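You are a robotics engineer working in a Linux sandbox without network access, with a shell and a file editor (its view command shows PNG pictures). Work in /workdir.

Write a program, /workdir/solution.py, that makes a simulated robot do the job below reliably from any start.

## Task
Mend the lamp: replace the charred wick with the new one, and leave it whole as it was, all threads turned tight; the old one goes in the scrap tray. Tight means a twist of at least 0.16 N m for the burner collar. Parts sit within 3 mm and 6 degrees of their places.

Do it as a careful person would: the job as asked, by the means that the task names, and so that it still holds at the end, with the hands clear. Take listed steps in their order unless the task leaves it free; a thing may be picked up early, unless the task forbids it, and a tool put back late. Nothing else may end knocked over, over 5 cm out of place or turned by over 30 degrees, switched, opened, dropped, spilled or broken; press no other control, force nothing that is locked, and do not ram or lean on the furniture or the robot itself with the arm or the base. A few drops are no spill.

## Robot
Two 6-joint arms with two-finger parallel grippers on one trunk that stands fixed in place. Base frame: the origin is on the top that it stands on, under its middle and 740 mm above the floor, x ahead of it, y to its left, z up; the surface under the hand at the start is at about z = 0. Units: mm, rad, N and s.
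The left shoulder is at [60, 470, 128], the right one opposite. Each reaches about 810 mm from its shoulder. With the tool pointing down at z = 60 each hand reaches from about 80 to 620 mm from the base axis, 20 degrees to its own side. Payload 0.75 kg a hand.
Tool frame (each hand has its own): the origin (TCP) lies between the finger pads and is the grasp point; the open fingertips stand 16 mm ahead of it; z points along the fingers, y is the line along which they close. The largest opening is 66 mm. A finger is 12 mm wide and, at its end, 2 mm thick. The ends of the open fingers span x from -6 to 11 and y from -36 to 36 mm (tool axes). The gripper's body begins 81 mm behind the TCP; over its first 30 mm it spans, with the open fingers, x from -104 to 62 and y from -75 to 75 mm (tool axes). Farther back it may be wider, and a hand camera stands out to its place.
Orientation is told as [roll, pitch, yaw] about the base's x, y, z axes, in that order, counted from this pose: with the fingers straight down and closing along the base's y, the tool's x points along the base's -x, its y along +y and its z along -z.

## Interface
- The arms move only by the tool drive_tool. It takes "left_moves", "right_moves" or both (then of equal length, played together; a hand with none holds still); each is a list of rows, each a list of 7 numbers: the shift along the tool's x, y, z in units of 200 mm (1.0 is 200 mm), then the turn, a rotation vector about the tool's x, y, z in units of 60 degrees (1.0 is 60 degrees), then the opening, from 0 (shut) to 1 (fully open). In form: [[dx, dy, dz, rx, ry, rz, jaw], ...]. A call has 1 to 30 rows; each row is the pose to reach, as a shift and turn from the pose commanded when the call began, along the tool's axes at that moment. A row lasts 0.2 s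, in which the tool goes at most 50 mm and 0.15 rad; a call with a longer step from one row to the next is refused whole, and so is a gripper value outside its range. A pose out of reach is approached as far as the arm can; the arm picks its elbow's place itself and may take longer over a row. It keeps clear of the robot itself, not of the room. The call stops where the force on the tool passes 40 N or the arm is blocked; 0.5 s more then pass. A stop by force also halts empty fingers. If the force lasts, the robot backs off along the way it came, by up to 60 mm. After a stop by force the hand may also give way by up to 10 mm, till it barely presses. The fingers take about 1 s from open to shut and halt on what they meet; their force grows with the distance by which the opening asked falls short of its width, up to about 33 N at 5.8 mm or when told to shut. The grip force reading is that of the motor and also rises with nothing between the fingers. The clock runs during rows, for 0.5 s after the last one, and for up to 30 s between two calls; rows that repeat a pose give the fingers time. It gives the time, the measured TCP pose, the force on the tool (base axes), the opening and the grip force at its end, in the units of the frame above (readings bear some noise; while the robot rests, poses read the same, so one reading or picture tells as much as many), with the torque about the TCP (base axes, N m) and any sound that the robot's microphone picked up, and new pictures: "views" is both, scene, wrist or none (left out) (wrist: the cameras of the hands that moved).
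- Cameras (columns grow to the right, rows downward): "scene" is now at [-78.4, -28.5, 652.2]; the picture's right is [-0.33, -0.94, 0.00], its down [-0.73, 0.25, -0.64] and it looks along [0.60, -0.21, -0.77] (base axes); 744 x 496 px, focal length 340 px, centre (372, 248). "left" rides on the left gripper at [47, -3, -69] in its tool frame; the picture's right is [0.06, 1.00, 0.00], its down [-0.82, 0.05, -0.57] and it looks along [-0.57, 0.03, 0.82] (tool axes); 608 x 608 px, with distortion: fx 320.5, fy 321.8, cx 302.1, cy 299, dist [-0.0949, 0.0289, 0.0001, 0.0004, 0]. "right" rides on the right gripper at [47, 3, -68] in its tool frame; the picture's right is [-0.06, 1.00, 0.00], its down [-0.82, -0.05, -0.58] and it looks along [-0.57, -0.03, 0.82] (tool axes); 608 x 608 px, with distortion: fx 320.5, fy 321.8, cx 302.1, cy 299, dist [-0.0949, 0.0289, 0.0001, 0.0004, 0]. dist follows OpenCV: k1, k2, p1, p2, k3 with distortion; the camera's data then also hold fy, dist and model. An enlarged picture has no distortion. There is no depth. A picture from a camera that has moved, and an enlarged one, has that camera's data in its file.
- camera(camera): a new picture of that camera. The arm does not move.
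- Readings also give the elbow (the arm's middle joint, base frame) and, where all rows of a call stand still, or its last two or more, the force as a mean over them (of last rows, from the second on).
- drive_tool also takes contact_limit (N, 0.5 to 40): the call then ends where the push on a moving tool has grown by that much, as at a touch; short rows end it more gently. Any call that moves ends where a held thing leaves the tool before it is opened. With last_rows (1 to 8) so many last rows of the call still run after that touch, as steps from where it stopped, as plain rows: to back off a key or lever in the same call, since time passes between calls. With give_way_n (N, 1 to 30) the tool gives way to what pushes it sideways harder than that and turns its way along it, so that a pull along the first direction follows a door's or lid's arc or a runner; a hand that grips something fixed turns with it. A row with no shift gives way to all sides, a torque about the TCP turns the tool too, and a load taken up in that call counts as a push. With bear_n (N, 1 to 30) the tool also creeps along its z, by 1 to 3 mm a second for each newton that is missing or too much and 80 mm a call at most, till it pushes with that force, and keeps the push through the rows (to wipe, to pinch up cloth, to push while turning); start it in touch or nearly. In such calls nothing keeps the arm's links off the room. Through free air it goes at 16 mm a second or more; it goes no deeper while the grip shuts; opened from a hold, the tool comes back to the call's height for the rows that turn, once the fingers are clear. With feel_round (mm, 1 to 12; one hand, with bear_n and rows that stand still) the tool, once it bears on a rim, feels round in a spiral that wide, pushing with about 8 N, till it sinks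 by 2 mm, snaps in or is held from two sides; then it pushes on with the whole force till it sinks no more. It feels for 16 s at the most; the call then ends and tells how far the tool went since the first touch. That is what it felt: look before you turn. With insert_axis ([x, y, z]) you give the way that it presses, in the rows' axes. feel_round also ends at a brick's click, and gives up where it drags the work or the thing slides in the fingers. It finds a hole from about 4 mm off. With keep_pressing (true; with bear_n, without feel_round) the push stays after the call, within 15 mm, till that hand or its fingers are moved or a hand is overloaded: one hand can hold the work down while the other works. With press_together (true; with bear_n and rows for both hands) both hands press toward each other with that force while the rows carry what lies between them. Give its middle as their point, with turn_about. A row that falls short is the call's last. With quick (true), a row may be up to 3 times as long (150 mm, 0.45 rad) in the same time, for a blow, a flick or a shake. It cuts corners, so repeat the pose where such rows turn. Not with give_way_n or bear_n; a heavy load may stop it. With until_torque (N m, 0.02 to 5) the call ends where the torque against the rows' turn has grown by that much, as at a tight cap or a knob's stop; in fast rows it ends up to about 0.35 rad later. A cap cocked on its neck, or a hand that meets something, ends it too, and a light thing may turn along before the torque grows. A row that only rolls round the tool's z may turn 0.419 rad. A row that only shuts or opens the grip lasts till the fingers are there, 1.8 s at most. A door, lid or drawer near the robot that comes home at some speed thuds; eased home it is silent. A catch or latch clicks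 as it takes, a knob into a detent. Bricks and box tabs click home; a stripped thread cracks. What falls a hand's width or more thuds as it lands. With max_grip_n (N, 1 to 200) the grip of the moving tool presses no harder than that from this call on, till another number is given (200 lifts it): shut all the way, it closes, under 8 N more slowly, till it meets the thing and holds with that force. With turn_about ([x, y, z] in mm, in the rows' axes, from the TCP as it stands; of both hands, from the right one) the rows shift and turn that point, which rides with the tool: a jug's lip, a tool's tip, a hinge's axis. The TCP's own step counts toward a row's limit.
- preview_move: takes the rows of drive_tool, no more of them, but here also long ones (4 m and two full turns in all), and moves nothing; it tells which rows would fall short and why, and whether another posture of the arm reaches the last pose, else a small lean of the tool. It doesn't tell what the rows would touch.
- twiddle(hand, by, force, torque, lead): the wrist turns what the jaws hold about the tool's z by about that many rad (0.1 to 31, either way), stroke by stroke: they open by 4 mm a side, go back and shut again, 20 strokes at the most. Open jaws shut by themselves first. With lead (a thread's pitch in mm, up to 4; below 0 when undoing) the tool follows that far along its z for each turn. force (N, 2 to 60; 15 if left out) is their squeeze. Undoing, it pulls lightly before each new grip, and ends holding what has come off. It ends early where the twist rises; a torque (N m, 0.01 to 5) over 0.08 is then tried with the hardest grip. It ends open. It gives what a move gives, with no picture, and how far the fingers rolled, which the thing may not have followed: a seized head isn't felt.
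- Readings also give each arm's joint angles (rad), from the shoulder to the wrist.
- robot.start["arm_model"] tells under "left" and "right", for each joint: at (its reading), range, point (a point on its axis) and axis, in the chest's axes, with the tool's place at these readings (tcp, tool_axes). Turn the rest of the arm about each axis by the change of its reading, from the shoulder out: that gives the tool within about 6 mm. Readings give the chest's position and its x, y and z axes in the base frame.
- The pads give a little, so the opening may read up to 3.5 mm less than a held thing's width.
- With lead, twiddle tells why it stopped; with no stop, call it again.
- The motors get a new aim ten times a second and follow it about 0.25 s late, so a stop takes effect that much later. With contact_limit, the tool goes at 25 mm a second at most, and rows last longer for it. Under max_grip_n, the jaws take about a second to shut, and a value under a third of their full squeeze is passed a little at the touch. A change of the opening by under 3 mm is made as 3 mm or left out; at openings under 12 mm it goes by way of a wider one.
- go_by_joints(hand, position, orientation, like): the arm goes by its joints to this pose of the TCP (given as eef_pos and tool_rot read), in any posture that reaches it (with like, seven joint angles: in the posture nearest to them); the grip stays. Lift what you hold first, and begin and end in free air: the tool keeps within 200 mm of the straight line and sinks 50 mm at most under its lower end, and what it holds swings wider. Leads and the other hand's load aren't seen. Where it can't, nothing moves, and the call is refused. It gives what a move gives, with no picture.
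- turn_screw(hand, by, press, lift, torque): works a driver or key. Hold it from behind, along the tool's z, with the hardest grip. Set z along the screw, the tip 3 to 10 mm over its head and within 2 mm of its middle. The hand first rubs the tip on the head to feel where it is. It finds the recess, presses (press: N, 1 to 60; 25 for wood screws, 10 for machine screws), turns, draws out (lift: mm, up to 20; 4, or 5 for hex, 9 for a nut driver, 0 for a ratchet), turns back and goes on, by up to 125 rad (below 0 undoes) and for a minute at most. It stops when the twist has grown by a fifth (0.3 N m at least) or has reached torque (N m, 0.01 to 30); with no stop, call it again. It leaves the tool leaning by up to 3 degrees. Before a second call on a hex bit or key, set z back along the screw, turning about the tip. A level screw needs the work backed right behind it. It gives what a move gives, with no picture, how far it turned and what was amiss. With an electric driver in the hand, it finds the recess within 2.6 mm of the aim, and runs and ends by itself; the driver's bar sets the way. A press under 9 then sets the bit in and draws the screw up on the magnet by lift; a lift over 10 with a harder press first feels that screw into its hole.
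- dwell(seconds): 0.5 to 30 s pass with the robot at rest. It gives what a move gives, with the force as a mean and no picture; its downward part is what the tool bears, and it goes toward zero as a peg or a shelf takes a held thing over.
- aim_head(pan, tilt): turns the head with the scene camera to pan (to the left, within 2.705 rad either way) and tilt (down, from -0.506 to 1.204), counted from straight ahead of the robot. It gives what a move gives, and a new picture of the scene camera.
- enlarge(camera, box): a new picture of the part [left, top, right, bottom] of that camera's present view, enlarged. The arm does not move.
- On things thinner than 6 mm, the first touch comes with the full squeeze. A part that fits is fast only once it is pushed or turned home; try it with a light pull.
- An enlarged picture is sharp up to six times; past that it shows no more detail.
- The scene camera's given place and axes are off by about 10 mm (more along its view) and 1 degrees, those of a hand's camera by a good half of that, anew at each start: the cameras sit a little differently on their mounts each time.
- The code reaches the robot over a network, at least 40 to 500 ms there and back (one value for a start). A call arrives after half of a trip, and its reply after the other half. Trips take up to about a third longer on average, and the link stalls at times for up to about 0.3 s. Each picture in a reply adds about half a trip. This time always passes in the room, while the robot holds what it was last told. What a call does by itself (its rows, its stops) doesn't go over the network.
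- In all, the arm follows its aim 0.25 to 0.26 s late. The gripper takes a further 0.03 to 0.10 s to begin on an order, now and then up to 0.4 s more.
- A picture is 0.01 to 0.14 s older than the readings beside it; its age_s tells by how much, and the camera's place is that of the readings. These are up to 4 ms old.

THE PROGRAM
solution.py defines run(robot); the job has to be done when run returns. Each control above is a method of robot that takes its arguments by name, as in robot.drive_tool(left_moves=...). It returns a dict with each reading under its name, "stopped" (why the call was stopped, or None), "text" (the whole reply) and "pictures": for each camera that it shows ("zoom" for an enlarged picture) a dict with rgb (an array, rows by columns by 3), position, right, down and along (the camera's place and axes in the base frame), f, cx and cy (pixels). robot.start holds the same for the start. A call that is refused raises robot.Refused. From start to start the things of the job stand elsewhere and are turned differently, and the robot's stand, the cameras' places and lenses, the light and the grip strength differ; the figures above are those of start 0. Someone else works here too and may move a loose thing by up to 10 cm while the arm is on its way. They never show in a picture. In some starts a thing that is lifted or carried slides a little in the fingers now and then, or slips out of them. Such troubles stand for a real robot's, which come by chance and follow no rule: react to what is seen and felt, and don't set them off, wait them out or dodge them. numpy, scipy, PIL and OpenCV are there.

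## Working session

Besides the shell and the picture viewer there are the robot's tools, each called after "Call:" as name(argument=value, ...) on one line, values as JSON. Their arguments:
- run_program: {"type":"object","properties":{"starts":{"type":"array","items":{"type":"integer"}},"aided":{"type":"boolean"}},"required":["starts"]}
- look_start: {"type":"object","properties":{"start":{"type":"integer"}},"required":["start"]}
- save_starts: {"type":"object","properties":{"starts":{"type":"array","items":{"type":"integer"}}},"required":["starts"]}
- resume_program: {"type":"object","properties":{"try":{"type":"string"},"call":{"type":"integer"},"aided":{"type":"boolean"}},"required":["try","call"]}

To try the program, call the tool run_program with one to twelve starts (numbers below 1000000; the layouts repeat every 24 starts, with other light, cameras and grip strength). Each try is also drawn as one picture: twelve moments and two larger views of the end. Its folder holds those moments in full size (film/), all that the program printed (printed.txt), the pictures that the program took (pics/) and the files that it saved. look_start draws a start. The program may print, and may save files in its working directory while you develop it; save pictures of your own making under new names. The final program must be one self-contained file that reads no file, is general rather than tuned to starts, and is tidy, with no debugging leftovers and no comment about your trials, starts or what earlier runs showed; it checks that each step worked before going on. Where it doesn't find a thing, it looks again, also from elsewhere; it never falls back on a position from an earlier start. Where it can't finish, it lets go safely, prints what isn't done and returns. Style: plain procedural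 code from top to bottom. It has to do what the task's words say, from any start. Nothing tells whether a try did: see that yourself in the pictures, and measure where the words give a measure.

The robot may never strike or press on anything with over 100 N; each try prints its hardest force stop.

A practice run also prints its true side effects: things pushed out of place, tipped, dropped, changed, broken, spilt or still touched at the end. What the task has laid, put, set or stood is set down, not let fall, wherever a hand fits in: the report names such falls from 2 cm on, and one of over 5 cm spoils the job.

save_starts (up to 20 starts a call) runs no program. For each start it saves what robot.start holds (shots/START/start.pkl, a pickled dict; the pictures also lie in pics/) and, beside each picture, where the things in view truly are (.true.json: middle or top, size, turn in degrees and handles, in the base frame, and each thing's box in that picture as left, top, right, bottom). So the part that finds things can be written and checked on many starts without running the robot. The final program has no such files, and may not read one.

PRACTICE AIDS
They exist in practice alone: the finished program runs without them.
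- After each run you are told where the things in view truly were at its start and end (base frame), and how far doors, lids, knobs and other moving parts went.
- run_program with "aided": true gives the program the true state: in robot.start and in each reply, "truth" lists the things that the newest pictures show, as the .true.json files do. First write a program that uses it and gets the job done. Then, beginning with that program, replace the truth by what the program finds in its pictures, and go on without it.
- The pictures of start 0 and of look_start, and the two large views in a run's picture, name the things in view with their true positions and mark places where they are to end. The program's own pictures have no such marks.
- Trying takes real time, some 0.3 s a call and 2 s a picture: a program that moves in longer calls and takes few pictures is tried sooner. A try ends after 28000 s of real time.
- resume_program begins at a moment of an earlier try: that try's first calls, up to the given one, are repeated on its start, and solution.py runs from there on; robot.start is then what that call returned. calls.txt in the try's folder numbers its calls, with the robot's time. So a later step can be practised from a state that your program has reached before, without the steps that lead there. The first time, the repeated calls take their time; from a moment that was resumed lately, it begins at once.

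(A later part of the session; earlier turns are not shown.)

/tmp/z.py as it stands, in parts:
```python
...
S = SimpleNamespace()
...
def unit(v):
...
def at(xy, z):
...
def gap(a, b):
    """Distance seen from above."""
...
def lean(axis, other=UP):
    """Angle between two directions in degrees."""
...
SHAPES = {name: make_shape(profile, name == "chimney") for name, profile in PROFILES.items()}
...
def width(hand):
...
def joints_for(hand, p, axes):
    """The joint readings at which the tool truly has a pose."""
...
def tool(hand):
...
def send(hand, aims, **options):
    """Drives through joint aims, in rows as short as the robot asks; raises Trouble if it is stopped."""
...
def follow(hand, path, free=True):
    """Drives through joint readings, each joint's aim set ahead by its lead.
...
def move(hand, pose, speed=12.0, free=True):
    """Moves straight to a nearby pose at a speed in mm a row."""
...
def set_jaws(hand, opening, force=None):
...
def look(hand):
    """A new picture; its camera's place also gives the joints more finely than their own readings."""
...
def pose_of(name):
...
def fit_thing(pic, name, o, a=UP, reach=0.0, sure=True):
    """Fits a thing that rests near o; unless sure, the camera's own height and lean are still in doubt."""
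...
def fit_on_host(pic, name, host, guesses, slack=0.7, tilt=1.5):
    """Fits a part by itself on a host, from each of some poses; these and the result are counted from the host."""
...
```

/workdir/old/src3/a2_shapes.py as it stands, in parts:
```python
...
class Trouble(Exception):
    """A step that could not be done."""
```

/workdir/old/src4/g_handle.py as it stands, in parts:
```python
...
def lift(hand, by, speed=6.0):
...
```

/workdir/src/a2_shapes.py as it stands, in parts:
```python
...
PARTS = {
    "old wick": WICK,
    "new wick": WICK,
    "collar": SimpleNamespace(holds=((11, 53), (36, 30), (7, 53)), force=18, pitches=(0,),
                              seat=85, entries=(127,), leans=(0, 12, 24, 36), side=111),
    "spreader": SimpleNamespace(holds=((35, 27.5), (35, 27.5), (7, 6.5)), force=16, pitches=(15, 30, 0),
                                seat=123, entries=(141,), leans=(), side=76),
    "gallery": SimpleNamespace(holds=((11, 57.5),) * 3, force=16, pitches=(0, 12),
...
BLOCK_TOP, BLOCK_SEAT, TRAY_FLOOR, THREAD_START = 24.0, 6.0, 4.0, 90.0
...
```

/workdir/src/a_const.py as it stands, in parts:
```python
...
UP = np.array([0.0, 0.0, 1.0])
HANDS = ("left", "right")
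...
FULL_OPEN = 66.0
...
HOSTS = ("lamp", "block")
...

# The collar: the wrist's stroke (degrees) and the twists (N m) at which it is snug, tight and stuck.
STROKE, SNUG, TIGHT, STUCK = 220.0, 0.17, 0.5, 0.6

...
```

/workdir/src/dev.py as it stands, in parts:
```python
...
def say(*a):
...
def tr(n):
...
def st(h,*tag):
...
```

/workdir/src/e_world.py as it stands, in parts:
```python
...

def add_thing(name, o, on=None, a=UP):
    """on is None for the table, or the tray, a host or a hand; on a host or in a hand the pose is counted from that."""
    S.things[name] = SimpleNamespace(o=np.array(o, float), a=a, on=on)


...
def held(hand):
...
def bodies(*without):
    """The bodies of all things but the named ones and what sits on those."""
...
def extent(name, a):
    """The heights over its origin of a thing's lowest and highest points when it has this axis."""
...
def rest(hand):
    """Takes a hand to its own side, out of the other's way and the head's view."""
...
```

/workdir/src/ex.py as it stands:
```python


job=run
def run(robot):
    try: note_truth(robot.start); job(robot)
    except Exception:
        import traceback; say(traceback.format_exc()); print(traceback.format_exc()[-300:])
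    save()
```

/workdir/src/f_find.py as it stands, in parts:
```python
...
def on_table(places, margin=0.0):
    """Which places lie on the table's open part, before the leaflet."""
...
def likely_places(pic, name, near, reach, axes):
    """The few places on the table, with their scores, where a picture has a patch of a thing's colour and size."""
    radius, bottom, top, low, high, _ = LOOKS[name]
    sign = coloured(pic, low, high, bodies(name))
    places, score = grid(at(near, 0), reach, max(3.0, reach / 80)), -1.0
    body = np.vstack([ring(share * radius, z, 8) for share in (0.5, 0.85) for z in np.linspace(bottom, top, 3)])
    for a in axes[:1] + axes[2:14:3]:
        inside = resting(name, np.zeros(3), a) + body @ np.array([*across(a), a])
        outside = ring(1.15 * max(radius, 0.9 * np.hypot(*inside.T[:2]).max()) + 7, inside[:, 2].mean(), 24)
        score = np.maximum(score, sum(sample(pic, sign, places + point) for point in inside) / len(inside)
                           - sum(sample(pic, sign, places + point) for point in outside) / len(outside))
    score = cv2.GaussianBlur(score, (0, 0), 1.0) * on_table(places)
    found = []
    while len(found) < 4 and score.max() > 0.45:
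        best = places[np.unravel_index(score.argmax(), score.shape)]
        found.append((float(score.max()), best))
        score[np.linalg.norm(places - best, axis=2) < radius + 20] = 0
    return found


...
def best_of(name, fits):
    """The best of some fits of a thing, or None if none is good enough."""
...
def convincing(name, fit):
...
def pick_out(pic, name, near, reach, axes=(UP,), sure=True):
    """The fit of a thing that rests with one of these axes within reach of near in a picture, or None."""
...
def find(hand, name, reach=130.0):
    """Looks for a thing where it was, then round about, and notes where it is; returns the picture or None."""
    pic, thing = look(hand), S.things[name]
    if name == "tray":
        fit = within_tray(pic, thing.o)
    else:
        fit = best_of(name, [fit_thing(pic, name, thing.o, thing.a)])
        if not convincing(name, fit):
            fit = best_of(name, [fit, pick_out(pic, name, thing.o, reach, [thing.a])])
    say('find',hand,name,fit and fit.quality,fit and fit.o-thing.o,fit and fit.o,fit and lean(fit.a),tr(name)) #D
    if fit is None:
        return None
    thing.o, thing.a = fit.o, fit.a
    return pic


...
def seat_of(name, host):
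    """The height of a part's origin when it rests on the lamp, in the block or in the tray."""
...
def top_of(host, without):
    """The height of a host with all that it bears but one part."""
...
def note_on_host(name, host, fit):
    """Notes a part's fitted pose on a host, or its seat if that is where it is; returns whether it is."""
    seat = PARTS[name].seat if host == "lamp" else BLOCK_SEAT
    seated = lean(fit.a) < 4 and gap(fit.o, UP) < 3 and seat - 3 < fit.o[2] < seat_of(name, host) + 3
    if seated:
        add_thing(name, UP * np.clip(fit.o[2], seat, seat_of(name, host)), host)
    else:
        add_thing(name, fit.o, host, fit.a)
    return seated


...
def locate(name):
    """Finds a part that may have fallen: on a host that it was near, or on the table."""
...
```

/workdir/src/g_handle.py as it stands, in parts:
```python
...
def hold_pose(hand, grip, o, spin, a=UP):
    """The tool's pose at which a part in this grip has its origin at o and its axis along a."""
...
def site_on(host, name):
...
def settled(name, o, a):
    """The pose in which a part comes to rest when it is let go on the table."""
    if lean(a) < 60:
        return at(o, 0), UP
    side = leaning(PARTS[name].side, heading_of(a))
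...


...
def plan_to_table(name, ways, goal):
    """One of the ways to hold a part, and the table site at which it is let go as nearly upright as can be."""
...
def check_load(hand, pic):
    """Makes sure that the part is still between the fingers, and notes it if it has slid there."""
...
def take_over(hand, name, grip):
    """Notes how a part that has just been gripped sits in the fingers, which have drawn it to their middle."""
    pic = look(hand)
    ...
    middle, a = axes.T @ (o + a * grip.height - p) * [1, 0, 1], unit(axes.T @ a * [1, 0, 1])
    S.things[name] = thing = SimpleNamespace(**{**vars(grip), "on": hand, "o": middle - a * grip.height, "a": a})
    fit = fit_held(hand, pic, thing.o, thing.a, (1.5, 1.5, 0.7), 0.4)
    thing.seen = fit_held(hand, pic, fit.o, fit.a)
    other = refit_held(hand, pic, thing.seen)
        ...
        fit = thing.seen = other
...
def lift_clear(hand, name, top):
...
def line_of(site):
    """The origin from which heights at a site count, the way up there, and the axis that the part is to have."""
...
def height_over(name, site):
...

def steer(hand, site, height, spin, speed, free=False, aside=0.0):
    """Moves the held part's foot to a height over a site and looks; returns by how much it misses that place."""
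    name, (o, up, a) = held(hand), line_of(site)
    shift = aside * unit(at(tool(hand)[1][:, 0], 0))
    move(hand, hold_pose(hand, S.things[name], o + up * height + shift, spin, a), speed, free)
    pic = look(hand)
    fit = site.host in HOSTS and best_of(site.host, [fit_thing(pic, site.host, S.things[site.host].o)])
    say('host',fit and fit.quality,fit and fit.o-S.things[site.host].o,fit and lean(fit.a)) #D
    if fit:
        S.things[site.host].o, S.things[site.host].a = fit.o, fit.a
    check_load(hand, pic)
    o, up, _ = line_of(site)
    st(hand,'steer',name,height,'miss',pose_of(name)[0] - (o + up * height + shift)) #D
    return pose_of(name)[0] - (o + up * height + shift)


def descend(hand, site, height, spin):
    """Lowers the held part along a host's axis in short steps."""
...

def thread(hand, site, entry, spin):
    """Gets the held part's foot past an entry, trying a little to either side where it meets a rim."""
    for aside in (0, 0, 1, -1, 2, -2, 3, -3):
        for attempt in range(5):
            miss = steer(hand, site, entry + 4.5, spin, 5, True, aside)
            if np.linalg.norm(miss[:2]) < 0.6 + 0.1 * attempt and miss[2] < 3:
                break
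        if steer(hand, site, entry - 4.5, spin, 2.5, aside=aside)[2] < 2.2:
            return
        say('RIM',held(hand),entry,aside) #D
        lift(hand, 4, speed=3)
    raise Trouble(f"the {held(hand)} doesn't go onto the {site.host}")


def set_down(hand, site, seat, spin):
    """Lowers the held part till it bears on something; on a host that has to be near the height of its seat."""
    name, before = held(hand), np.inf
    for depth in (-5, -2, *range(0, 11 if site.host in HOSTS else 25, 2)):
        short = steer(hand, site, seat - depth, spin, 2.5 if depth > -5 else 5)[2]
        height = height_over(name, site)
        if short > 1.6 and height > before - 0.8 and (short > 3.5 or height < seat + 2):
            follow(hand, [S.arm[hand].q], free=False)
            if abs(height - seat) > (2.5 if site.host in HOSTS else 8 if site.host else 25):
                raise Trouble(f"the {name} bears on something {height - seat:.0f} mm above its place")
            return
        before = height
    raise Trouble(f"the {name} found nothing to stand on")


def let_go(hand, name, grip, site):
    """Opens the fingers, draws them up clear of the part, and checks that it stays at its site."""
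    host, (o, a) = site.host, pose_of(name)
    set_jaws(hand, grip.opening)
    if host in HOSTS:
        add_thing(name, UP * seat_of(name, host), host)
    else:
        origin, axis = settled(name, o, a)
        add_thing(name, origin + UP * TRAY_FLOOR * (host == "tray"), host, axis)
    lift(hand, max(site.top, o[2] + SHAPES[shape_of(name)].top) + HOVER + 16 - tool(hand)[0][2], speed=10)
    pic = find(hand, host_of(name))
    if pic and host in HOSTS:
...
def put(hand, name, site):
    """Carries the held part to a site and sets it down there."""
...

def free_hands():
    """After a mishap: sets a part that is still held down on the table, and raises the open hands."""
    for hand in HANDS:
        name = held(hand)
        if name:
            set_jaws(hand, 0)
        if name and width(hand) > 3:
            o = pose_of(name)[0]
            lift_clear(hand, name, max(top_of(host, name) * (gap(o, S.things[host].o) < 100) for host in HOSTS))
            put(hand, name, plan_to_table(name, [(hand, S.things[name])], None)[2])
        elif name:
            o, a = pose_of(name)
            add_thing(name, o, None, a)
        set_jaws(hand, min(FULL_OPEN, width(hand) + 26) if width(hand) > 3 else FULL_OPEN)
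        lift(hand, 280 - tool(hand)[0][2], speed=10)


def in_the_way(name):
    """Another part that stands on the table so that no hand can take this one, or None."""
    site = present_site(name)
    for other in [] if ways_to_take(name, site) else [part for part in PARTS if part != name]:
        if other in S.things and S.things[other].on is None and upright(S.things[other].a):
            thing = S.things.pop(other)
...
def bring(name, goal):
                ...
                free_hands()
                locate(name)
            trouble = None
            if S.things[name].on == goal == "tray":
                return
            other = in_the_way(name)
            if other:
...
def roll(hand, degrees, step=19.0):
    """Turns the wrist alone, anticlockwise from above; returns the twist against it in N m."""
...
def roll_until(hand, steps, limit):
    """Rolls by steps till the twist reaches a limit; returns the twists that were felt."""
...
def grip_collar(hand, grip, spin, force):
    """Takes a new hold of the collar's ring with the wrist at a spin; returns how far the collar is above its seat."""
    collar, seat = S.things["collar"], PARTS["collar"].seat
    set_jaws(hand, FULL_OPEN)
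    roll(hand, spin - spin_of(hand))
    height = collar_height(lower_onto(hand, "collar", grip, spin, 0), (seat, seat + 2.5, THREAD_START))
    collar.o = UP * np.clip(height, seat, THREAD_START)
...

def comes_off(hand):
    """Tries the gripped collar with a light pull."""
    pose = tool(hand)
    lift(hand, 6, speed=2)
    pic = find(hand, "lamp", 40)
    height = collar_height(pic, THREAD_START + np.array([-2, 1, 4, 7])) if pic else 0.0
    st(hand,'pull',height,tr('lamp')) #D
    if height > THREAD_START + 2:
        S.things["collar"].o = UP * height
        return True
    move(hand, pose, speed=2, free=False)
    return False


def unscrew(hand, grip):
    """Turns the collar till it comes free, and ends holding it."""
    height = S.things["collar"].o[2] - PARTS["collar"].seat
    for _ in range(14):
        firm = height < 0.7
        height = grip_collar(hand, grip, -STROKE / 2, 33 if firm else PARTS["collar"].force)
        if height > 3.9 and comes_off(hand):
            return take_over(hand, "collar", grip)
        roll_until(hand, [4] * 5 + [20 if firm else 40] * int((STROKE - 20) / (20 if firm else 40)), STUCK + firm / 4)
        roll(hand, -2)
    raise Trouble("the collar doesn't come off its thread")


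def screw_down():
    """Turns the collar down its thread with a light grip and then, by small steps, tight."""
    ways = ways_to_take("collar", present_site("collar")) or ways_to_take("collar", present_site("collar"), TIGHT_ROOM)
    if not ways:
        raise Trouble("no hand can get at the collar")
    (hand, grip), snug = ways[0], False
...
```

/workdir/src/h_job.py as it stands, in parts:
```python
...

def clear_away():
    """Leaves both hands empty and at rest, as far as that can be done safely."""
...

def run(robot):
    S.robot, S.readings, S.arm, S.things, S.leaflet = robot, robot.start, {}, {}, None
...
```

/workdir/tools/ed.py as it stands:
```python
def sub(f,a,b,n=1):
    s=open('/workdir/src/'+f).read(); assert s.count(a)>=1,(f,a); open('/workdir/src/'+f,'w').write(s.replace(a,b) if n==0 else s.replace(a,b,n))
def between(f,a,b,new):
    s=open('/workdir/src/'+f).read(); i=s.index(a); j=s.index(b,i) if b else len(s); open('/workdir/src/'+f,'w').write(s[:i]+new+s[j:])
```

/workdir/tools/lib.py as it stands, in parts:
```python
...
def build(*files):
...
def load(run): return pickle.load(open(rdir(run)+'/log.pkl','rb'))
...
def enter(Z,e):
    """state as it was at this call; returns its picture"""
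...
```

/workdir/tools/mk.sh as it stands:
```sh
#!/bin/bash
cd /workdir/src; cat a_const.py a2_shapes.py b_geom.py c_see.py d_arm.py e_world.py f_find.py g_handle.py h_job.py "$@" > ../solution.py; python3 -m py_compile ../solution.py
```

View /workdir/view/a.png

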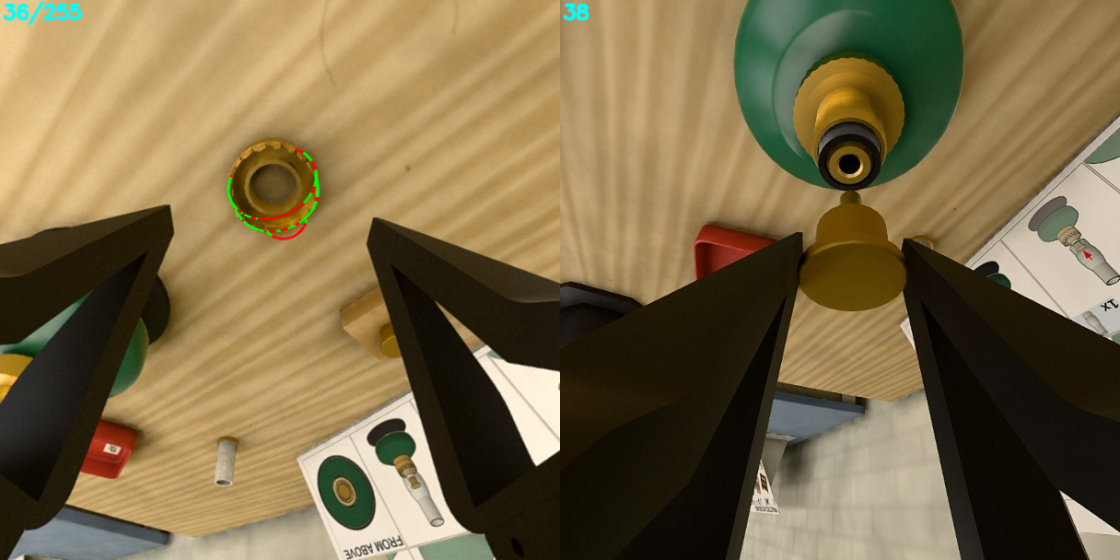

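```bash
cd /workdir/tools; cat > q.py <<'E'
from lib import *
Z=build(); L=load('022_start37'); n=0
for k,e in enumerate(L):
    if not e['pics'] or 'see' not in e['chain']: continue
    pic=enter(Z,e); lamp=Z.S.things['lamp']; f=Z.fit_thing(pic,'lamp',lamp.o); lamp.o,lamp.a=f.o,f.a
    h=Z.pose_of('collar')[0][2]
    if h>129:
        n+=1
        if n%4: continue
        w=Z.fit_on_host(pic,'new wick','lamp',[(Z.UP*85,Z.UP)],0.7,0.3)
        print(k,'%.0f'%h,'q %.2f'%w.quality,w.o,len(w.weights),end=' | ')
print()
for s in (36,37,39,40,41):
    L=load('021_start%d'%s); out=[]
    for k,e in enumerate(L):
        if not e['pics'] or e['kw'].get('camera') not in ('left','right') or e['S']['things'].get('new wick') is None or e['S']['things']['new wick'].on!='lamp': continue
        if e['S']['things']['collar'].on=='lamp' or not any(c in e['chain'] for c in ('let_go','approach<put','steer')): continue
        pic=enter(Z,e); lamp=Z.S.things['lamp']; f=Z.fit_thing(pic,'lamp',lamp.o); lamp.o,lamp.a=f.o,f.a
        if Z.pose_of('collar')[0][2]<129 and 'let_go' not in e['chain']: continue
        w=Z.fit_on_host(pic,'new wick','lamp',[(Z.UP*85,Z.UP)],0.7,0.3); out.append(str(w.o[:2].round(1)))
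    print(s,*out[:8])
E
python3 q.py
```

```text
Traceback (most recent call last):
  File "/workdir/tools/q.py", line 11, in <module>
    print(k,'%.0f'%h,'q %.2f'%w.quality,w.o,len(w.weights),end=' | ')
                              ^^^^^^^^^
AttributeError: 'NoneType' object has no attribute 'quality'
```

```bash
cd /workdir/tools; sed -i "s/print(k,'%.0f'%h,'q %.2f'%w.quality,w.o,len(w.weights),end=' | ')/print(k,'%.0f'%h,w and ('q %.2f'%w.quality,w.o,len(w.weights)),end=' | ')/; s/out.append(str(w.o\[:2\].round(1)))/out.append(str(w and w.o[:2].round(1)))/" q.py; python3 q.py
```

```text
15 130 None | 37 130 None | 51 130 None | 77 132 None | 89 130 ('q 0.40', array([ 0.18, -0.04, 84.76]), 14) | 119 131 ('q 0.54', array([ 0.07,  0.03, 85.4 ]), 16) | 149 132 ('q 0.73', array([ 0.21,  0.14, 85.34]), 19) | 191 131 ('q 0.72', array([ 0.13,  0.15, 85.88]), 20) | 215 131 ('q 0.58', array([ 0.18,  0.17, 84.71]), 17) | 243 131 ('q 0.66', array([ 0.47,  0.38, 84.51]), 19) | 257 131 ('q 0.64', array([ 0.35,  0.37, 84.45]), 18) | 271 131 ('q 0.76', array([ 0.29,  0.45, 84.83]), 31) | 299 131 ('q 0.72', array([ 0.39,  0.49, 84.3 ]), 26) | 331 129 ('q 0.74', array([-0.24,  0.36, 85.45]), 47) | 
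36 [-0.3  0.7] None None None None None None None
37 [0.4 0.6] [0.  0.2] None None None None None [0.1 0.4]
39 [-0.3 -0.1] [-0.2  0.3] [-0.2  0.2] None None None None None
40 [-0.6  0.2] None None None [-0.3 -0.2] [0.3 0. ] [-0.2 -0.2] [-0.6 -0.3]
41 [-0.8  0.3] [-0.4  0. ] [-0.2 -0. ] None None [-0.2 -0.2] [ 0.  -0.4] [ 0.  -0.3]
```

```bash
cd /workdir; mkdir -p old/src5; cp src/*.py old/src5/; cd tools; cat > q.py <<'E'
from ed import *
# 1 find
sub('f_find.py','''        if not convincing(name, fit):
            fit = best_of(name, [fit, pick_out(pic, name, thing.o, reach, [thing.a])])''','''        if not convincing(name, fit):
            fit = best_of(name, [fit, fit_thing(pic, name, thing.o, thing.a, 25)])
        if not convincing(name, fit):
            fit = best_of(name, [fit, pick_out(pic, name, thing.o, reach, [thing.a])])''')
# 6 masked bodies
sub('f_find.py','''    score = cv2.GaussianBlur(score, (0, 0), 1.0) * on_table(places)
''','''    score = cv2.GaussianBlur(score, (0, 0), 1.0) * on_table(places)
    for shape, o, _ in bodies(name):
        score[np.linalg.norm(places - o, axis=2) < SHAPES[shape].radius + 5] = 0
''')
# aside
sub('e_world.py','''S.things[name] = SimpleNamespace(o=np.array(o, float), a=a, on=on)''','''S.things[name] = SimpleNamespace(o=np.array(o, float), a=a, on=on, aside=np.zeros(3))''')
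sub('f_find.py','''        add_thing(name, UP * np.clip(fit.o[2], seat, seat_of(name, host)), host)
''','''        add_thing(name, UP * np.clip(fit.o[2], seat, seat_of(name, host)), host)
        S.things[name].aside = np.clip(at(fit.o, 0), -0.5, 0.5)
''')
between('g_handle.py','def steer(','def descend(','''def steer(hand, site, height, spin, speed, free=False, aside=0.0):
    """Moves the held part's foot to a height over a site and looks; returns by how much it misses that place."""
    name, (o, up, a) = held(hand), line_of(site)
    move(hand, hold_pose(hand, S.things[name], o + up * height + aside, spin, a), speed, free)
    pic = look(hand)
    fit = site.host in HOSTS and best_of(site.host, [fit_thing(pic, site.host, S.things[site.host].o)])
    say('host',fit and fit.quality,fit and fit.o-S.things[site.host].o,fit and lean(fit.a)) #D
    if fit:
        S.things[site.host].o, S.things[site.host].a = fit.o, fit.a
    check_load(hand, pic)
    o, up, _ = line_of(site)
    st(hand,'steer',name,height,'miss',pose_of(name)[0] - (o + up * height + aside)) #D
    return pose_of(name)[0] - (o + up * height + aside)


''')
between('g_handle.py','def thread(','def let_go(','''def thread(hand, site, entry, spin):
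    """Gets the held part's foot past an entry; after meeting a rim it allows for the drift and tries a little aside."""
    name, drifts = held(hand), [np.zeros(3)]
    middle = S.things["new wick"].aside * (name == "collar")
    for ahead, sideways in ENTRY_TRIES:
        forth = unit(at(tool(hand)[1][:, 0], 0))
        aside = middle + ahead * forth + sideways * np.cross(UP, forth) - at(np.mean(drifts, 0), 0)
        for attempt in range(5):
            miss = steer(hand, site, entry + 4.5, spin, 5, True, aside)
            if np.linalg.norm(miss[:2]) < 0.6 + 0.1 * attempt and miss[2] < 3:
                break
        for depth in (0.5, 3.0, 4.5) if name == "collar" else (3.0, 5.0):
            miss = steer(hand, site, entry - depth, spin, 2.5, aside=aside)
            if depth - miss[2] > 1.8:
                return
            if miss[2] > 2 and miss[2] - depth < 1:
                break
        say('RIM',name,entry,aside,miss) #D
        drifts.append(np.clip(miss, -1, 1))
        lift(hand, 4, speed=3)
    raise Trouble(f"the {name} doesn't go onto the {site.host}")


def set_down(hand, site, seat, spin):
    """Lowers the held part till it bears on something; on a host that has to be near the height of its seat."""
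    name = held(hand)
    steer(hand, site, seat + 5, spin, 5)
    for depth in range(-2, 11 if site.host in HOSTS else 25, 2):
        before = height_over(name, site)
        short = steer(hand, site, min(seat - depth, before - 2), spin, 2.5)[2]
        height = height_over(name, site)
        if short > 1.6 and -0.8 < height - before < 1.2 and (short > 3.5 or height < seat + 1.2):
            follow(hand, [S.arm[hand].q], free=False)
            if abs(height - seat) > (2.5 if site.host in HOSTS else 8 if site.host else 25):
                raise Trouble(f"the {name} bears on something {height - seat:.0f} mm above its place")
            return
    raise Trouble(f"the {name} found nothing to stand on")


''')
sub('a_const.py','''
# The collar: the wrist''','''ENTRY_TRIES = [(0, 0)] * 4 + [(0.7, 0), (-0.7, 0), (0, 0.6), (0, -0.6), (1.4, 0), (-1.4, 0), (2.5, 0), (-2.5, 0)]

# The collar: the wrist''')
sub('a_const.py','STROKE, SNUG, TIGHT, STUCK = 220.0, 0.17, 0.5, 0.6','STROKE, SNUG, TIGHT, STUCK = 220.0, 0.17, 0.5, 0.85')
sub('a2_shapes.py','force=18, pitches=(0,),\n                              seat=85, entries=(127,)','force=30, pitches=(0,),\n                              seat=85, entries=(126,)')
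sub('a2_shapes.py','leans=(), side=76','leans=(76, 90, 62, 48, 34, 20), side=76')
sub('g_handle.py','''    if lean(a) < 60:
        return at(o, 0), UP''','''    if lean(a) < 60 and name != "spreader":
        return at(o, 0), UP''')
# 2 refuges
sub('g_handle.py','''"o": middle - a * grip.height, "a": a})
''','''"o": middle - a * grip.height, "a": a})
    thing.refuges = list(HOSTS) if name == "spreader" else []
''')
between('g_handle.py','def free_hands(','def in_the_way(','''def free_hands():
    """After a mishap: sets a part that is still held aside, and raises the open hands.

    The spreader, which can't stand on the table, is first tried in its block and on the lamp.
    """
    for hand in HANDS:
        name = held(hand)
        if name:
            set_jaws(hand, 0)
        if name and width(hand) > 3:
            grip, o = S.things[name], pose_of(name)[0]
            lift_clear(hand, name, max(top_of(host, name) * (gap(o, S.things[host].o) < 100) for host in HOSTS))
            put(hand, name,
                site_on(grip.refuges.pop(), name) if grip.refuges else plan_to_table(name, [(hand, grip)], None)[2])
        elif name:
            o, a = pose_of(name)
            add_thing(name, o, None, a)
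        set_jaws(hand, min(FULL_OPEN, width(hand) + 26) if width(hand) > 3 else FULL_OPEN)
        lift(hand, 280 - tool(hand)[0][2], speed=10)


''')
sub('g_handle.py','''                locate(name)
            trouble = None
            if S.things[name].on == goal == "tray":
                return
''','''                locate(name)
                if goal and S.things[name].on == goal and (goal == "tray" or not S.things[name].o[:2].any()):
                    return
            trouble = None
''')
# 3 unscrew
between('g_handle.py','def comes_off(','def screw_down(','''def comes_off(hand):
    """Tries the gripped collar with a light pull."""
    pose, collar = tool(hand), S.things["collar"]
    lift(hand, 7, speed=2)
    before, collar.o = collar.o, collar.o + UP * (tool(hand)[0][2] - pose[0][2])
    pic = find(hand, "lamp", 40)
    fit = pic and fit_on_host(pic, "collar", "lamp", [(UP * (THREAD_START + rise), UP) for rise in (-2, 1, 4, 7, 10)], 1.5)
    st(hand,'pull',fit and fit.o,tr('lamp')) #D
    if fit and fit.o[2] > THREAD_START + 1.5:
        collar.o = UP * fit.o[2]
        return True
    collar.o = before
    move(hand, pose, speed=2, free=False)
    return False


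def unscrew(hand, grip):
    """Turns the collar till it comes free, and ends holding it."""
    height = S.things["collar"].o[2] - PARTS["collar"].seat
    for _ in range(14):
        firm = height < 0.7
        height = grip_collar(hand, grip, -STROKE / 2, 33 if firm else 18)
        if height > 4.2 and comes_off(hand):
            set_jaws(hand, 0, PARTS["collar"].force)
            return take_over(hand, "collar", grip)
        steps = [4] * 5 + [20 if firm or height > 3.2 else 40] * 10
        roll_until(hand, np.array(steps)[np.cumsum(steps) <= STROKE], STUCK if firm else SNUG + 0.12)
        roll(hand, -2)
    raise Trouble("the collar doesn't come off its thread")


''')
between('h_job.py','def clear_away(','def run(','''def lay_down(hand):
    """Lowers what a hand holds straight down till it bears on something, and lets go of it."""
    (p, axes), (o, a) = tool(hand), pose_of(held(hand))
    try:
        send(hand, [joints_for(hand, p - UP * depth, axes)
                    for depth in np.linspace(0, o[2] + extent(held(hand), a)[0], 30)], contact_limit=15)
    except Trouble as trouble:
        print(f"While laying the {held(hand)} down: {trouble}.")
    set_jaws(hand, FULL_OPEN)
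    S.things[held(hand)].on = None


def clear_away():
    """Leaves both hands empty and at rest, as far as that can be done safely."""
    for attempt in range(6):
        try:
            for hand in HANDS:
                if attempt > 3 and held(hand):
                    lay_down(hand)
            free_hands()
            for hand in HANDS:
                rest(hand)
            return
        except Trouble as trouble:
            print(f"While clearing away: {trouble}.")


''')
sub('h_job.py','''    set_jaws(hand, FULL_OPEN)
    S.things[held(hand)].on = None
''','''    set_jaws(hand, FULL_OPEN)
    add_thing(held(hand), *pose_of(held(hand)))
''')
sub('e_world.py','def add_thing(name, o, on=None, a=UP):','def add_thing(name, o, a=UP, on=None):')
E
python3 q.py; cd ..; grep -n "add_thing(" src/[a-h]*.py
```

```text
src/e_world.py:5:def add_thing(name, o, a=UP, on=None):
src/f_find.py:204:        add_thing(name, UP * np.clip(fit.o[2], seat, seat_of(name, host)), host)
src/f_find.py:207:        add_thing(name, fit.o, host, fit.a)
src/f_find.py:278:        add_thing(name, fit.o if name in PARTS else at(fit.o, 0), "tray" if in_tray else None, fit.a)
src/f_find.py:284:    add_thing(name, o, None, a)
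src/f_find.py:299:    add_thing("lamp", TABLE_MIDDLE)
src/f_find.py:301:        add_thing(name, UP * PARTS[name].seat, "lamp")
src/f_find.py:307:            add_thing(name, at(fit.o, 0))
src/g_handle.py:335:        add_thing(name, UP * seat_of(name, host), host)
src/g_handle.py:338:        add_thing(name, origin + UP * TRAY_FLOOR * (host == "tray"), host, axis)
src/g_handle.py:387:            add_thing(name, o, None, a)
src/h_job.py:28:    add_thing(held(hand), *pose_of(held(hand)))
```

```bash
cd /workdir/tools; cat > q.py <<'E'
from ed import *
sub('f_find.py','seat_of(name, host)), host)','seat_of(name, host)), on=host)')
sub('f_find.py','add_thing(name, fit.o, host, fit.a)','add_thing(name, fit.o, fit.a, host)')
sub('f_find.py','"tray" if in_tray else None, fit.a)','fit.a, "tray" if in_tray else None)')
sub('f_find.py','add_thing(name, o, None, a)','add_thing(name, o, a)')
sub('f_find.py','PARTS[name].seat, "lamp")','PARTS[name].seat, on="lamp")')
sub('g_handle.py','add_thing(name, UP * seat_of(name, host), host)','add_thing(name, UP * seat_of(name, host), on=host)')
sub('g_handle.py','(host == "tray"), host, axis)','(host == "tray"), axis, host)')
sub('g_handle.py','''            o, a = pose_of(name)
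            add_thing(name, o, None, a)''','''            add_thing(name, *pose_of(name))''')
sub('g_handle.py','height > 4.2 and comes_off','height > 3.9 and comes_off')
E
python3 q.py; grep -n "add_thing" p1.py; cd ..; tools/mk.sh dev.py ex.py
```

```text
9:        t=th.get(NAMES[n]); Z.add_thing(n,Z.at(t['centre'],0) if t else [350,220,0] if n=='block' else [330,-220,0] if n=='tray' else [400,0,0])
10:    for n in ("old wick", "collar", "spreader", "gallery", "chimney"): Z.add_thing(n,Z.UP*Z.PARTS[n].seat,'lamp')
26:        if site.host in Z.HOSTS: Z.add_thing(name,Z.UP*Z.seat_of(name,site.host),site.host)
27:        else: o,a=Z.settled(name,site.o,site.a); Z.add_thing(name,o,site.host,a)
48:        Z.add_thing(n,o,None,a); t=time.time()
```

Call:
run_program(starts=[42,43,44,45,46,47,62,48], aided=true)

```text
start 42: the program ran to its end; ended at 662 s after 340 calls; force stops 0; side effects: lamp wick is still touched; picture: runs/023_start42/film.png
truly, at the start (base frame, mm): oil lamp base middle [413.0, 99.0, 71.0], turned -102.0 degrees; new wick middle [250.0, -14.0, 28.0], turned 173.0 degrees; flame spreader middle [413.0, 99.0, 142.0], turned -102.0 degrees; chimney gallery middle [413.0, 99.0, 111.0], turned -102.0 degrees; glass chimney middle [413.0, 99.0, 178.0], turned -102.0 degrees; burner collar middle [413.0, 99.0, 108.0], turned -102.0 degrees; charred wick middle [413.0, 99.0, 113.0], turned -102.0 degrees; scrap tray top [323.0, -217.0, 4.0], turned -90.0 degrees; scrap tray middle [323.0, -217.0, 15.0], turned -90.0 degrees; spreader block middle [400.0, 270.0, 12.0], turned -90.0 degrees
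truly, at the end (base frame, mm): oil lamp base middle [413.0, 99.0, 71.0], turned -102.0 degrees; new wick middle [414.0, 101.0, 179.0], turned -164.0 degrees; flame spreader middle [398.0, 270.0, 25.0], turned -86.0 degrees; chimney gallery middle [474.0, 421.0, 12.0], turned -62.0 degrees; glass chimney middle [95.0, 181.0, 75.0], turned -138.0 degrees; burner collar middle [353.0, 504.0, 23.0], turned 59.0 degrees; charred wick middle [331.0, -222.0, 32.0], turned -169.0 degrees; scrap tray top [323.0, -216.0, 4.0], turned -90.0 degrees; spreader block middle [398.0, 270.0, 12.0], turned -90.0 degrees; lamp leaflet middle [676.0, 102.0, 133.0], turned -90.0 degrees; scrap tray middle [323.0, -216.0, 15.0], turned -90.0 degrees
536, in put
    thread(hand, site, entry, spin)
    ~~~~~~^^^^^^^^^^^^^^^^^^^^^^^^^
  File "solution.py", line 1466, in thread
    middle = S.things["new wick"].aside * (name == "collar")
             ^^^^^^^^^^^^^^^^^^^^^^^^^^
AttributeError: 'types.SimpleNamespace' object has no attribute 'aside'

start 43: the program ran to its end; ended at 532 s after 318 calls; force stops 0; side effects: lamp wick is still touched; picture: runs/023_start43/film.png
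truly, at the start (base frame, mm): oil lamp base middle [338.0, 31.0, 71.0], turned -72.0 degrees; new wick middle [149.0, -28.0, 28.0], turned -41.0 degrees; flame spreader middle [338.0, 31.0, 142.0], turned -72.0 degrees; chimney gallery middle [338.0, 31.0, 111.0], turned -72.0 degrees; glass chimney middle [338.0, 31.0, 178.0], turned -72.0 degrees; burner collar middle [338.0, 31.0, 108.0], turned -72.0 degrees; charred wick middle [338.0, 31.0, 113.0], turned -72.0 degrees; scrap tray top [454.0, -188.0, 4.0], turned -175.0 degrees; spreader block middle [400.0, 170.0, 12.0], turned -90.0 degrees; scrap tray middle [454.0, -188.0, 15.0], turned -175.0 degrees; lamp leaflet middle [666.0, 115.0, 133.0], turned -89.0 degrees
truly, at the end (base frame, mm): oil lamp base middle [338.0, 31.0, 71.0], turned -72.0 degrees; new wick middle [338.0, 31.0, 177.0], turned -49.0 degrees; flame spreader middle [400.0, 170.0, 25.0], turned -84.0 degrees; chimney gallery middle [219.0, 179.0, 12.0], turned -76.0 degrees; glass chimney middle [376.0, 421.0, 75.0], turned -22.0 degrees; burner collar middle [162.0, 96.0, 23.0], turned 26.0 degrees; charred wick middle [457.0, -195.0, 32.0], turned -99.0 degrees; scrap tray top [454.0, -188.0, 4.0], turned -175.0 degrees; spreader block middle [399.0, 171.0, 12.0], turned -90.0 degrees; scrap tray middle [454.0, -188.0, 15.0], turned -175.0 degrees; lamp leaflet middle [666.0, 115.0, 133.0], turned -89.0 degrees
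536, in put
    thread(hand, site, entry, spin)
    ~~~~~~^^^^^^^^^^^^^^^^^^^^^^^^^
  File "solution.py", line 1466, in thread
    middle = S.things["new wick"].aside * (name == "collar")
             ^^^^^^^^^^^^^^^^^^^^^^^^^^
AttributeError: 'types.SimpleNamespace' object has no attribute 'aside'

start 44: the program ran to its end; ended at 633 s after 350 calls; force stops 0; side effects: lamp wick is still touched; picture: runs/023_start44/film.png
truly, at the start (base frame, mm): oil lamp base middle [396.0, 78.0, 71.0], turned -89.0 degrees; new wick middle [446.0, -122.0, 28.0], turned -54.0 degrees; flame spreader middle [396.0, 78.0, 142.0], turned -89.0 degrees; chimney gallery middle [396.0, 78.0, 111.0], turned -89.0 degrees; glass chimney middle [396.0, 78.0, 178.0], turned -89.0 degrees; burner collar middle [396.0, 78.0, 108.0], turned -89.0 degrees; charred wick middle [396.0, 78.0, 113.0], turned -89.0 degrees; scrap tray top [193.0, -102.0, 4.0], turned 41.0 degrees; scrap tray middle [193.0, -102.0, 15.0], turned 41.0 degrees; spreader block middle [350.0, 220.0, 12.0], turned -90.0 degrees; lamp leaflet middle [600.0, 41.0, 133.0], turned -91.0 degrees
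truly, at the end (base frame, mm): oil lamp base middle [396.0, 79.0, 71.0], turned -89.0 degrees; new wick middle [394.0, 81.0, 180.0], turned -96.0 degrees; flame spreader middle [350.0, 219.0, 25.0], turned -80.0 degrees; chimney gallery middle [431.0, 374.0, 12.0], turned -52.0 degrees; glass chimney middle [104.0, 139.0, 75.0], turned -124.0 degrees; burner collar middle [513.0, 492.0, 23.0], turned 85.0 degrees; charred wick middle [201.0, -106.0, 32.0], turned -115.0 degrees; scrap tray top [193.0, -102.0, 4.0], turned 41.0 degrees; lamp leaflet middle [600.0, 41.0, 133.0], turned -91.0 degrees; spreader block middle [351.0, 220.0, 12.0], turned -90.0 degrees; scrap tray middle [193.0, -102.0, 15.0], turned 41.0 degrees
536, in put
    thread(hand, site, entry, spin)
    ~~~~~~^^^^^^^^^^^^^^^^^^^^^^^^^
  File "solution.py", line 1466, in thread
    middle = S.things["new wick"].aside * (name == "collar")
             ^^^^^^^^^^^^^^^^^^^^^^^^^^
AttributeError: 'types.SimpleNamespace' object has no attribute 'aside'

start 45: the program ran to its end; ended at 485 s after 317 calls; force stops 0; side effects: lamp wick is still touched; picture: runs/023_start45/film.png
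truly, at the start (base frame, mm): oil lamp base middle [421.0, 137.0, 71.0], turned -109.0 degrees; new wick middle [257.0, 102.0, 28.0], turned 145.0 degrees; flame spreader middle [421.0, 137.0, 142.0], turned -109.0 degrees; chimney gallery middle [421.0, 137.0, 111.0], turned -109.0 degrees; glass chimney middle [421.0, 137.0, 178.0], turned -109.0 degrees; burner collar middle [421.0, 137.0, 108.0], turned -109.0 degrees; charred wick middle [421.0, 137.0, 113.0], turned -109.0 degrees; scrap tray top [166.0, -41.0, 4.0], turned -49.0 degrees; scrap tray middle [166.0, -41.0, 15.0], turned -49.0 degrees; spreader block middle [400.0, 270.0, 12.0], turned -90.0 degrees; lamp leaflet middle [643.0, 115.0, 133.0], turned -90.0 degrees
truly, at the end (base frame, mm): oil lamp base middle [420.0, 137.0, 71.0], turned -109.0 degrees; new wick middle [421.0, 137.0, 180.0], turned 170.0 degrees; flame spreader middle [400.0, 269.0, 25.0], turned -126.0 degrees; chimney gallery middle [262.0, 248.0, 12.0], turned -114.0 degrees; glass chimney middle [506.0, 506.0, 75.0], turned -61.0 degrees; burner collar middle [141.0, 170.0, 23.0], turned -25.0 degrees; charred wick middle [189.0, -46.0, 32.0], turned -145.0 degrees; scrap tray top [166.0, -41.0, 4.0], turned -49.0 degrees; spreader block middle [400.0, 270.0, 12.0], turned -90.0 degrees; lamp leaflet middle [643.0, 115.0, 133.0], turned -90.0 degrees; scrap tray middle [166.0, -41.0, 15.0], turned -49.0 degrees
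536, in put
    thread(hand, site, entry, spin)
    ~~~~~~^^^^^^^^^^^^^^^^^^^^^^^^^
  File "solution.py", line 1466, in thread
    middle = S.things["new wick"].aside * (name == "collar")
             ^^^^^^^^^^^^^^^^^^^^^^^^^^
AttributeError: 'types.SimpleNamespace' object has no attribute 'aside'

start 46: the program ran to its end; ended at 502 s after 326 calls; force stops 0; side effects: lamp wick is still touched; picture: runs/023_start46/film.png
truly, at the start (base frame, mm): oil lamp base middle [303.0, 37.0, 71.0], turned -92.0 degrees; new wick middle [100.0, -10.0, 28.0], turned 48.0 degrees; flame spreader middle [303.0, 37.0, 142.0], turned -92.0 degrees; chimney gallery middle [303.0, 37.0, 111.0], turned -92.0 degrees; glass chimney middle [303.0, 37.0, 178.0], turned -92.0 degrees; burner collar middle [303.0, 37.0, 108.0], turned -92.0 degrees; charred wick middle [303.0, 37.0, 113.0], turned -92.0 degrees; scrap tray top [483.0, -124.0, 4.0], turned -75.0 degrees; spreader block middle [400.0, 270.0, 12.0], turned -90.0 degrees; scrap tray middle [483.0, -124.0, 15.0], turned -75.0 degrees; lamp leaflet middle [595.0, 222.0, 133.0], turned -83.0 degrees
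truly, at the end (base frame, mm): oil lamp base middle [303.0, 37.0, 71.0], turned -92.0 degrees; new wick middle [303.0, 38.0, 178.0], turned 157.0 degrees; flame spreader middle [399.0, 271.0, 25.0], turned -62.0 degrees; chimney gallery middle [373.0, 431.0, 12.0], turned -38.0 degrees; glass chimney middle [138.0, 226.0, 75.0], turned -105.0 degrees; burner collar middle [437.0, 131.0, 23.0], turned 69.0 degrees; charred wick middle [484.0, -132.0, 32.0], turned -118.0 degrees; scrap tray top [483.0, -124.0, 4.0], turned -75.0 degrees; scrap tray middle [483.0, -124.0, 15.0], turned -75.0 degrees; spreader block middle [399.0, 270.0, 12.0], turned -90.0 degrees; lamp leaflet middle [595.0, 222.0, 133.0], turned -83.0 degrees
536, in put
    thread(hand, site, entry, spin)
    ~~~~~~^^^^^^^^^^^^^^^^^^^^^^^^^
  File "solution.py", line 1466, in thread
    middle = S.things["new wick"].aside * (name == "collar")
             ^^^^^^^^^^^^^^^^^^^^^^^^^^
AttributeError: 'types.SimpleNamespace' object has no attribute 'aside'

start 47: the program ran to its end; ended at 611 s after 343 calls; force stops 0; side effects: lamp wick is still touched; picture: runs/023_start47/film.png
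truly, at the start (base frame, mm): oil lamp base middle [432.0, 144.0, 71.0], turned -98.0 degrees; new wick middle [290.0, 130.0, 28.0], turned 126.0 degrees; flame spreader middle [432.0, 144.0, 142.0], turned -98.0 degrees; chimney gallery middle [432.0, 144.0, 111.0], turned -98.0 degrees; glass chimney middle [432.0, 144.0, 178.0], turned -98.0 degrees; burner collar middle [432.0, 144.0, 108.0], turned -98.0 degrees; charred wick middle [432.0, 144.0, 113.0], turned -98.0 degrees; scrap tray top [433.0, -150.0, 4.0], turned -90.0 degrees; spreader block middle [400.0, 270.0, 12.0], turned -90.0 degrees; lamp leaflet middle [649.0, 158.0, 133.0], turned -83.0 degrees
truly, at the end (base frame, mm): oil lamp base middle [432.0, 144.0, 71.0], turned -98.0 degrees; new wick middle [431.0, 144.0, 178.0], turned 111.0 degrees; flame spreader middle [402.0, 270.0, 25.0], turned -117.0 degrees; chimney gallery middle [166.0, 53.0, 12.0], turned -130.0 degrees; glass chimney middle [429.0, 514.0, 75.0], turned -48.0 degrees; burner collar middle [245.0, 252.0, 23.0], turned 1.0 degrees; charred wick middle [425.0, -147.0, 32.0], turned -157.0 degrees; scrap tray top [433.0, -150.0, 4.0], turned -90.0 degrees; spreader block middle [400.0, 270.0, 12.0], turned -90.0 degrees; lamp leaflet middle [649.0, 158.0, 133.0], turned -83.0 degrees; scrap tray middle [433.0, -150.0, 15.0], turned -90.0 degrees
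536, in put
    thread(hand, site, entry, spin)
    ~~~~~~^^^^^^^^^^^^^^^^^^^^^^^^^
  File "solution.py", line 1466, in thread
    middle = S.things["new wick"].aside * (name == "collar")
             ^^^^^^^^^^^^^^^^^^^^^^^^^^
AttributeError: 'types.SimpleNamespace' object has no attribute 'aside'

start 62: the program ran to its end; ended at 549 s after 313 calls; force stops 0; side effects: lamp wick is still touched; picture: runs/023_start62/film.png
truly, at the start (base frame, mm): oil lamp base middle [250.0, 40.0, 71.0], turned -105.0 degrees; new wick middle [410.0, -79.0, 28.0], turned -84.0 degrees; flame spreader middle [250.0, 40.0, 142.0], turned -105.0 degrees; chimney gallery middle [250.0, 40.0, 111.0], turned -105.0 degrees; glass chimney middle [250.0, 40.0, 178.0], turned -105.0 degrees; burner collar middle [250.0, 40.0, 108.0], turned -105.0 degrees; charred wick middle [250.0, 40.0, 113.0], turned -105.0 degrees; scrap tray top [243.0, -214.0, 4.0], turned -81.0 degrees; scrap tray middle [243.0, -214.0, 15.0], turned -81.0 degrees; spreader block middle [350.0, 220.0, 12.0], turned -90.0 degrees; lamp leaflet middle [567.0, -10.0, 133.0], turned -84.0 degrees
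truly, at the end (base frame, mm): oil lamp base middle [250.0, 40.0, 71.0], turned -105.0 degrees; new wick middle [251.0, 40.0, 179.0], turned -62.0 degrees; flame spreader middle [349.0, 220.0, 25.0], turned -80.0 degrees; chimney gallery middle [110.0, 170.0, 12.0], turned -88.0 degrees; glass chimney middle [350.0, 469.0, 75.0], turned -41.0 degrees; burner collar middle [211.0, 231.0, 23.0], turned 23.0 degrees; charred wick middle [250.0, -213.0, 32.0], turned -122.0 degrees; scrap tray top [243.0, -214.0, 4.0], turned -81.0 degrees; spreader block middle [350.0, 220.0, 12.0], turned -90.0 degrees; scrap tray middle [243.0, -214.0, 15.0], turned -81.0 degrees; lamp leaflet middle [567.0, -10.0, 133.0], turned -84.0 degrees
536, in put
    thread(hand, site, entry, spin)
    ~~~~~~^^^^^^^^^^^^^^^^^^^^^^^^^
  File "solution.py", line 1466, in thread
    middle = S.things["new wick"].aside * (name == "collar")
             ^^^^^^^^^^^^^^^^^^^^^^^^^^
AttributeError: 'types.SimpleNamespace' object has no attribute 'aside'

start 48: the program ran to its end; ended at 539 s after 316 calls; force stops 0; side effects: lamp wick is still touched; picture: runs/023_start48/film.png
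truly, at the start (base frame, mm): oil lamp base middle [338.0, 31.0, 71.0], turned -83.0 degrees; new wick middle [381.0, -114.0, 28.0], turned 149.0 degrees; flame spreader middle [338.0, 31.0, 142.0], turned -83.0 degrees; chimney gallery middle [338.0, 31.0, 111.0], turned -84.0 degrees; glass chimney middle [338.0, 31.0, 178.0], turned -84.0 degrees; burner collar middle [338.0, 31.0, 108.0], turned -83.0 degrees; charred wick middle [338.0, 31.0, 113.0], turned -83.0 degrees; scrap tray top [282.0, -198.0, 4.0], turned -94.0 degrees; scrap tray middle [282.0, -198.0, 15.0], turned -94.0 degrees; spreader block middle [400.0, 220.0, 12.0], turned -90.0 degrees; lamp leaflet middle [596.0, -1.0, 133.0], turned -99.0 degrees
truly, at the end (base frame, mm): oil lamp base middle [338.0, 32.0, 71.0], turned -83.0 degrees; new wick middle [338.0, 32.0, 175.0], turned 162.0 degrees; flame spreader middle [397.0, 221.0, 25.0], turned -62.0 degrees; chimney gallery middle [331.0, 376.0, 12.0], turned -46.0 degrees; glass chimney middle [110.0, 134.0, 75.0], turned -106.0 degrees; burner collar middle [472.0, 375.0, 23.0], turned 68.0 degrees; charred wick middle [287.0, -200.0, 32.0], turned -95.0 degrees; scrap tray top [282.0, -198.0, 4.0], turned -94.0 degrees; spreader block middle [398.0, 221.0, 12.0], turned -90.0 degrees; lamp leaflet middle [596.0, -1.0, 133.0], turned -99.0 degrees; scrap tray middle [282.0, -198.0, 15.0], turned -94.0 degrees
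536, in put
    thread(hand, site, entry, spin)
    ~~~~~~^^^^^^^^^^^^^^^^^^^^^^^^^
  File "solution.py", line 1466, in thread
    middle = S.things["new wick"].aside * (name == "collar")
             ^^^^^^^^^^^^^^^^^^^^^^^^^^
AttributeError: 'types.SimpleNamespace' object has no attribute 'aside'
```

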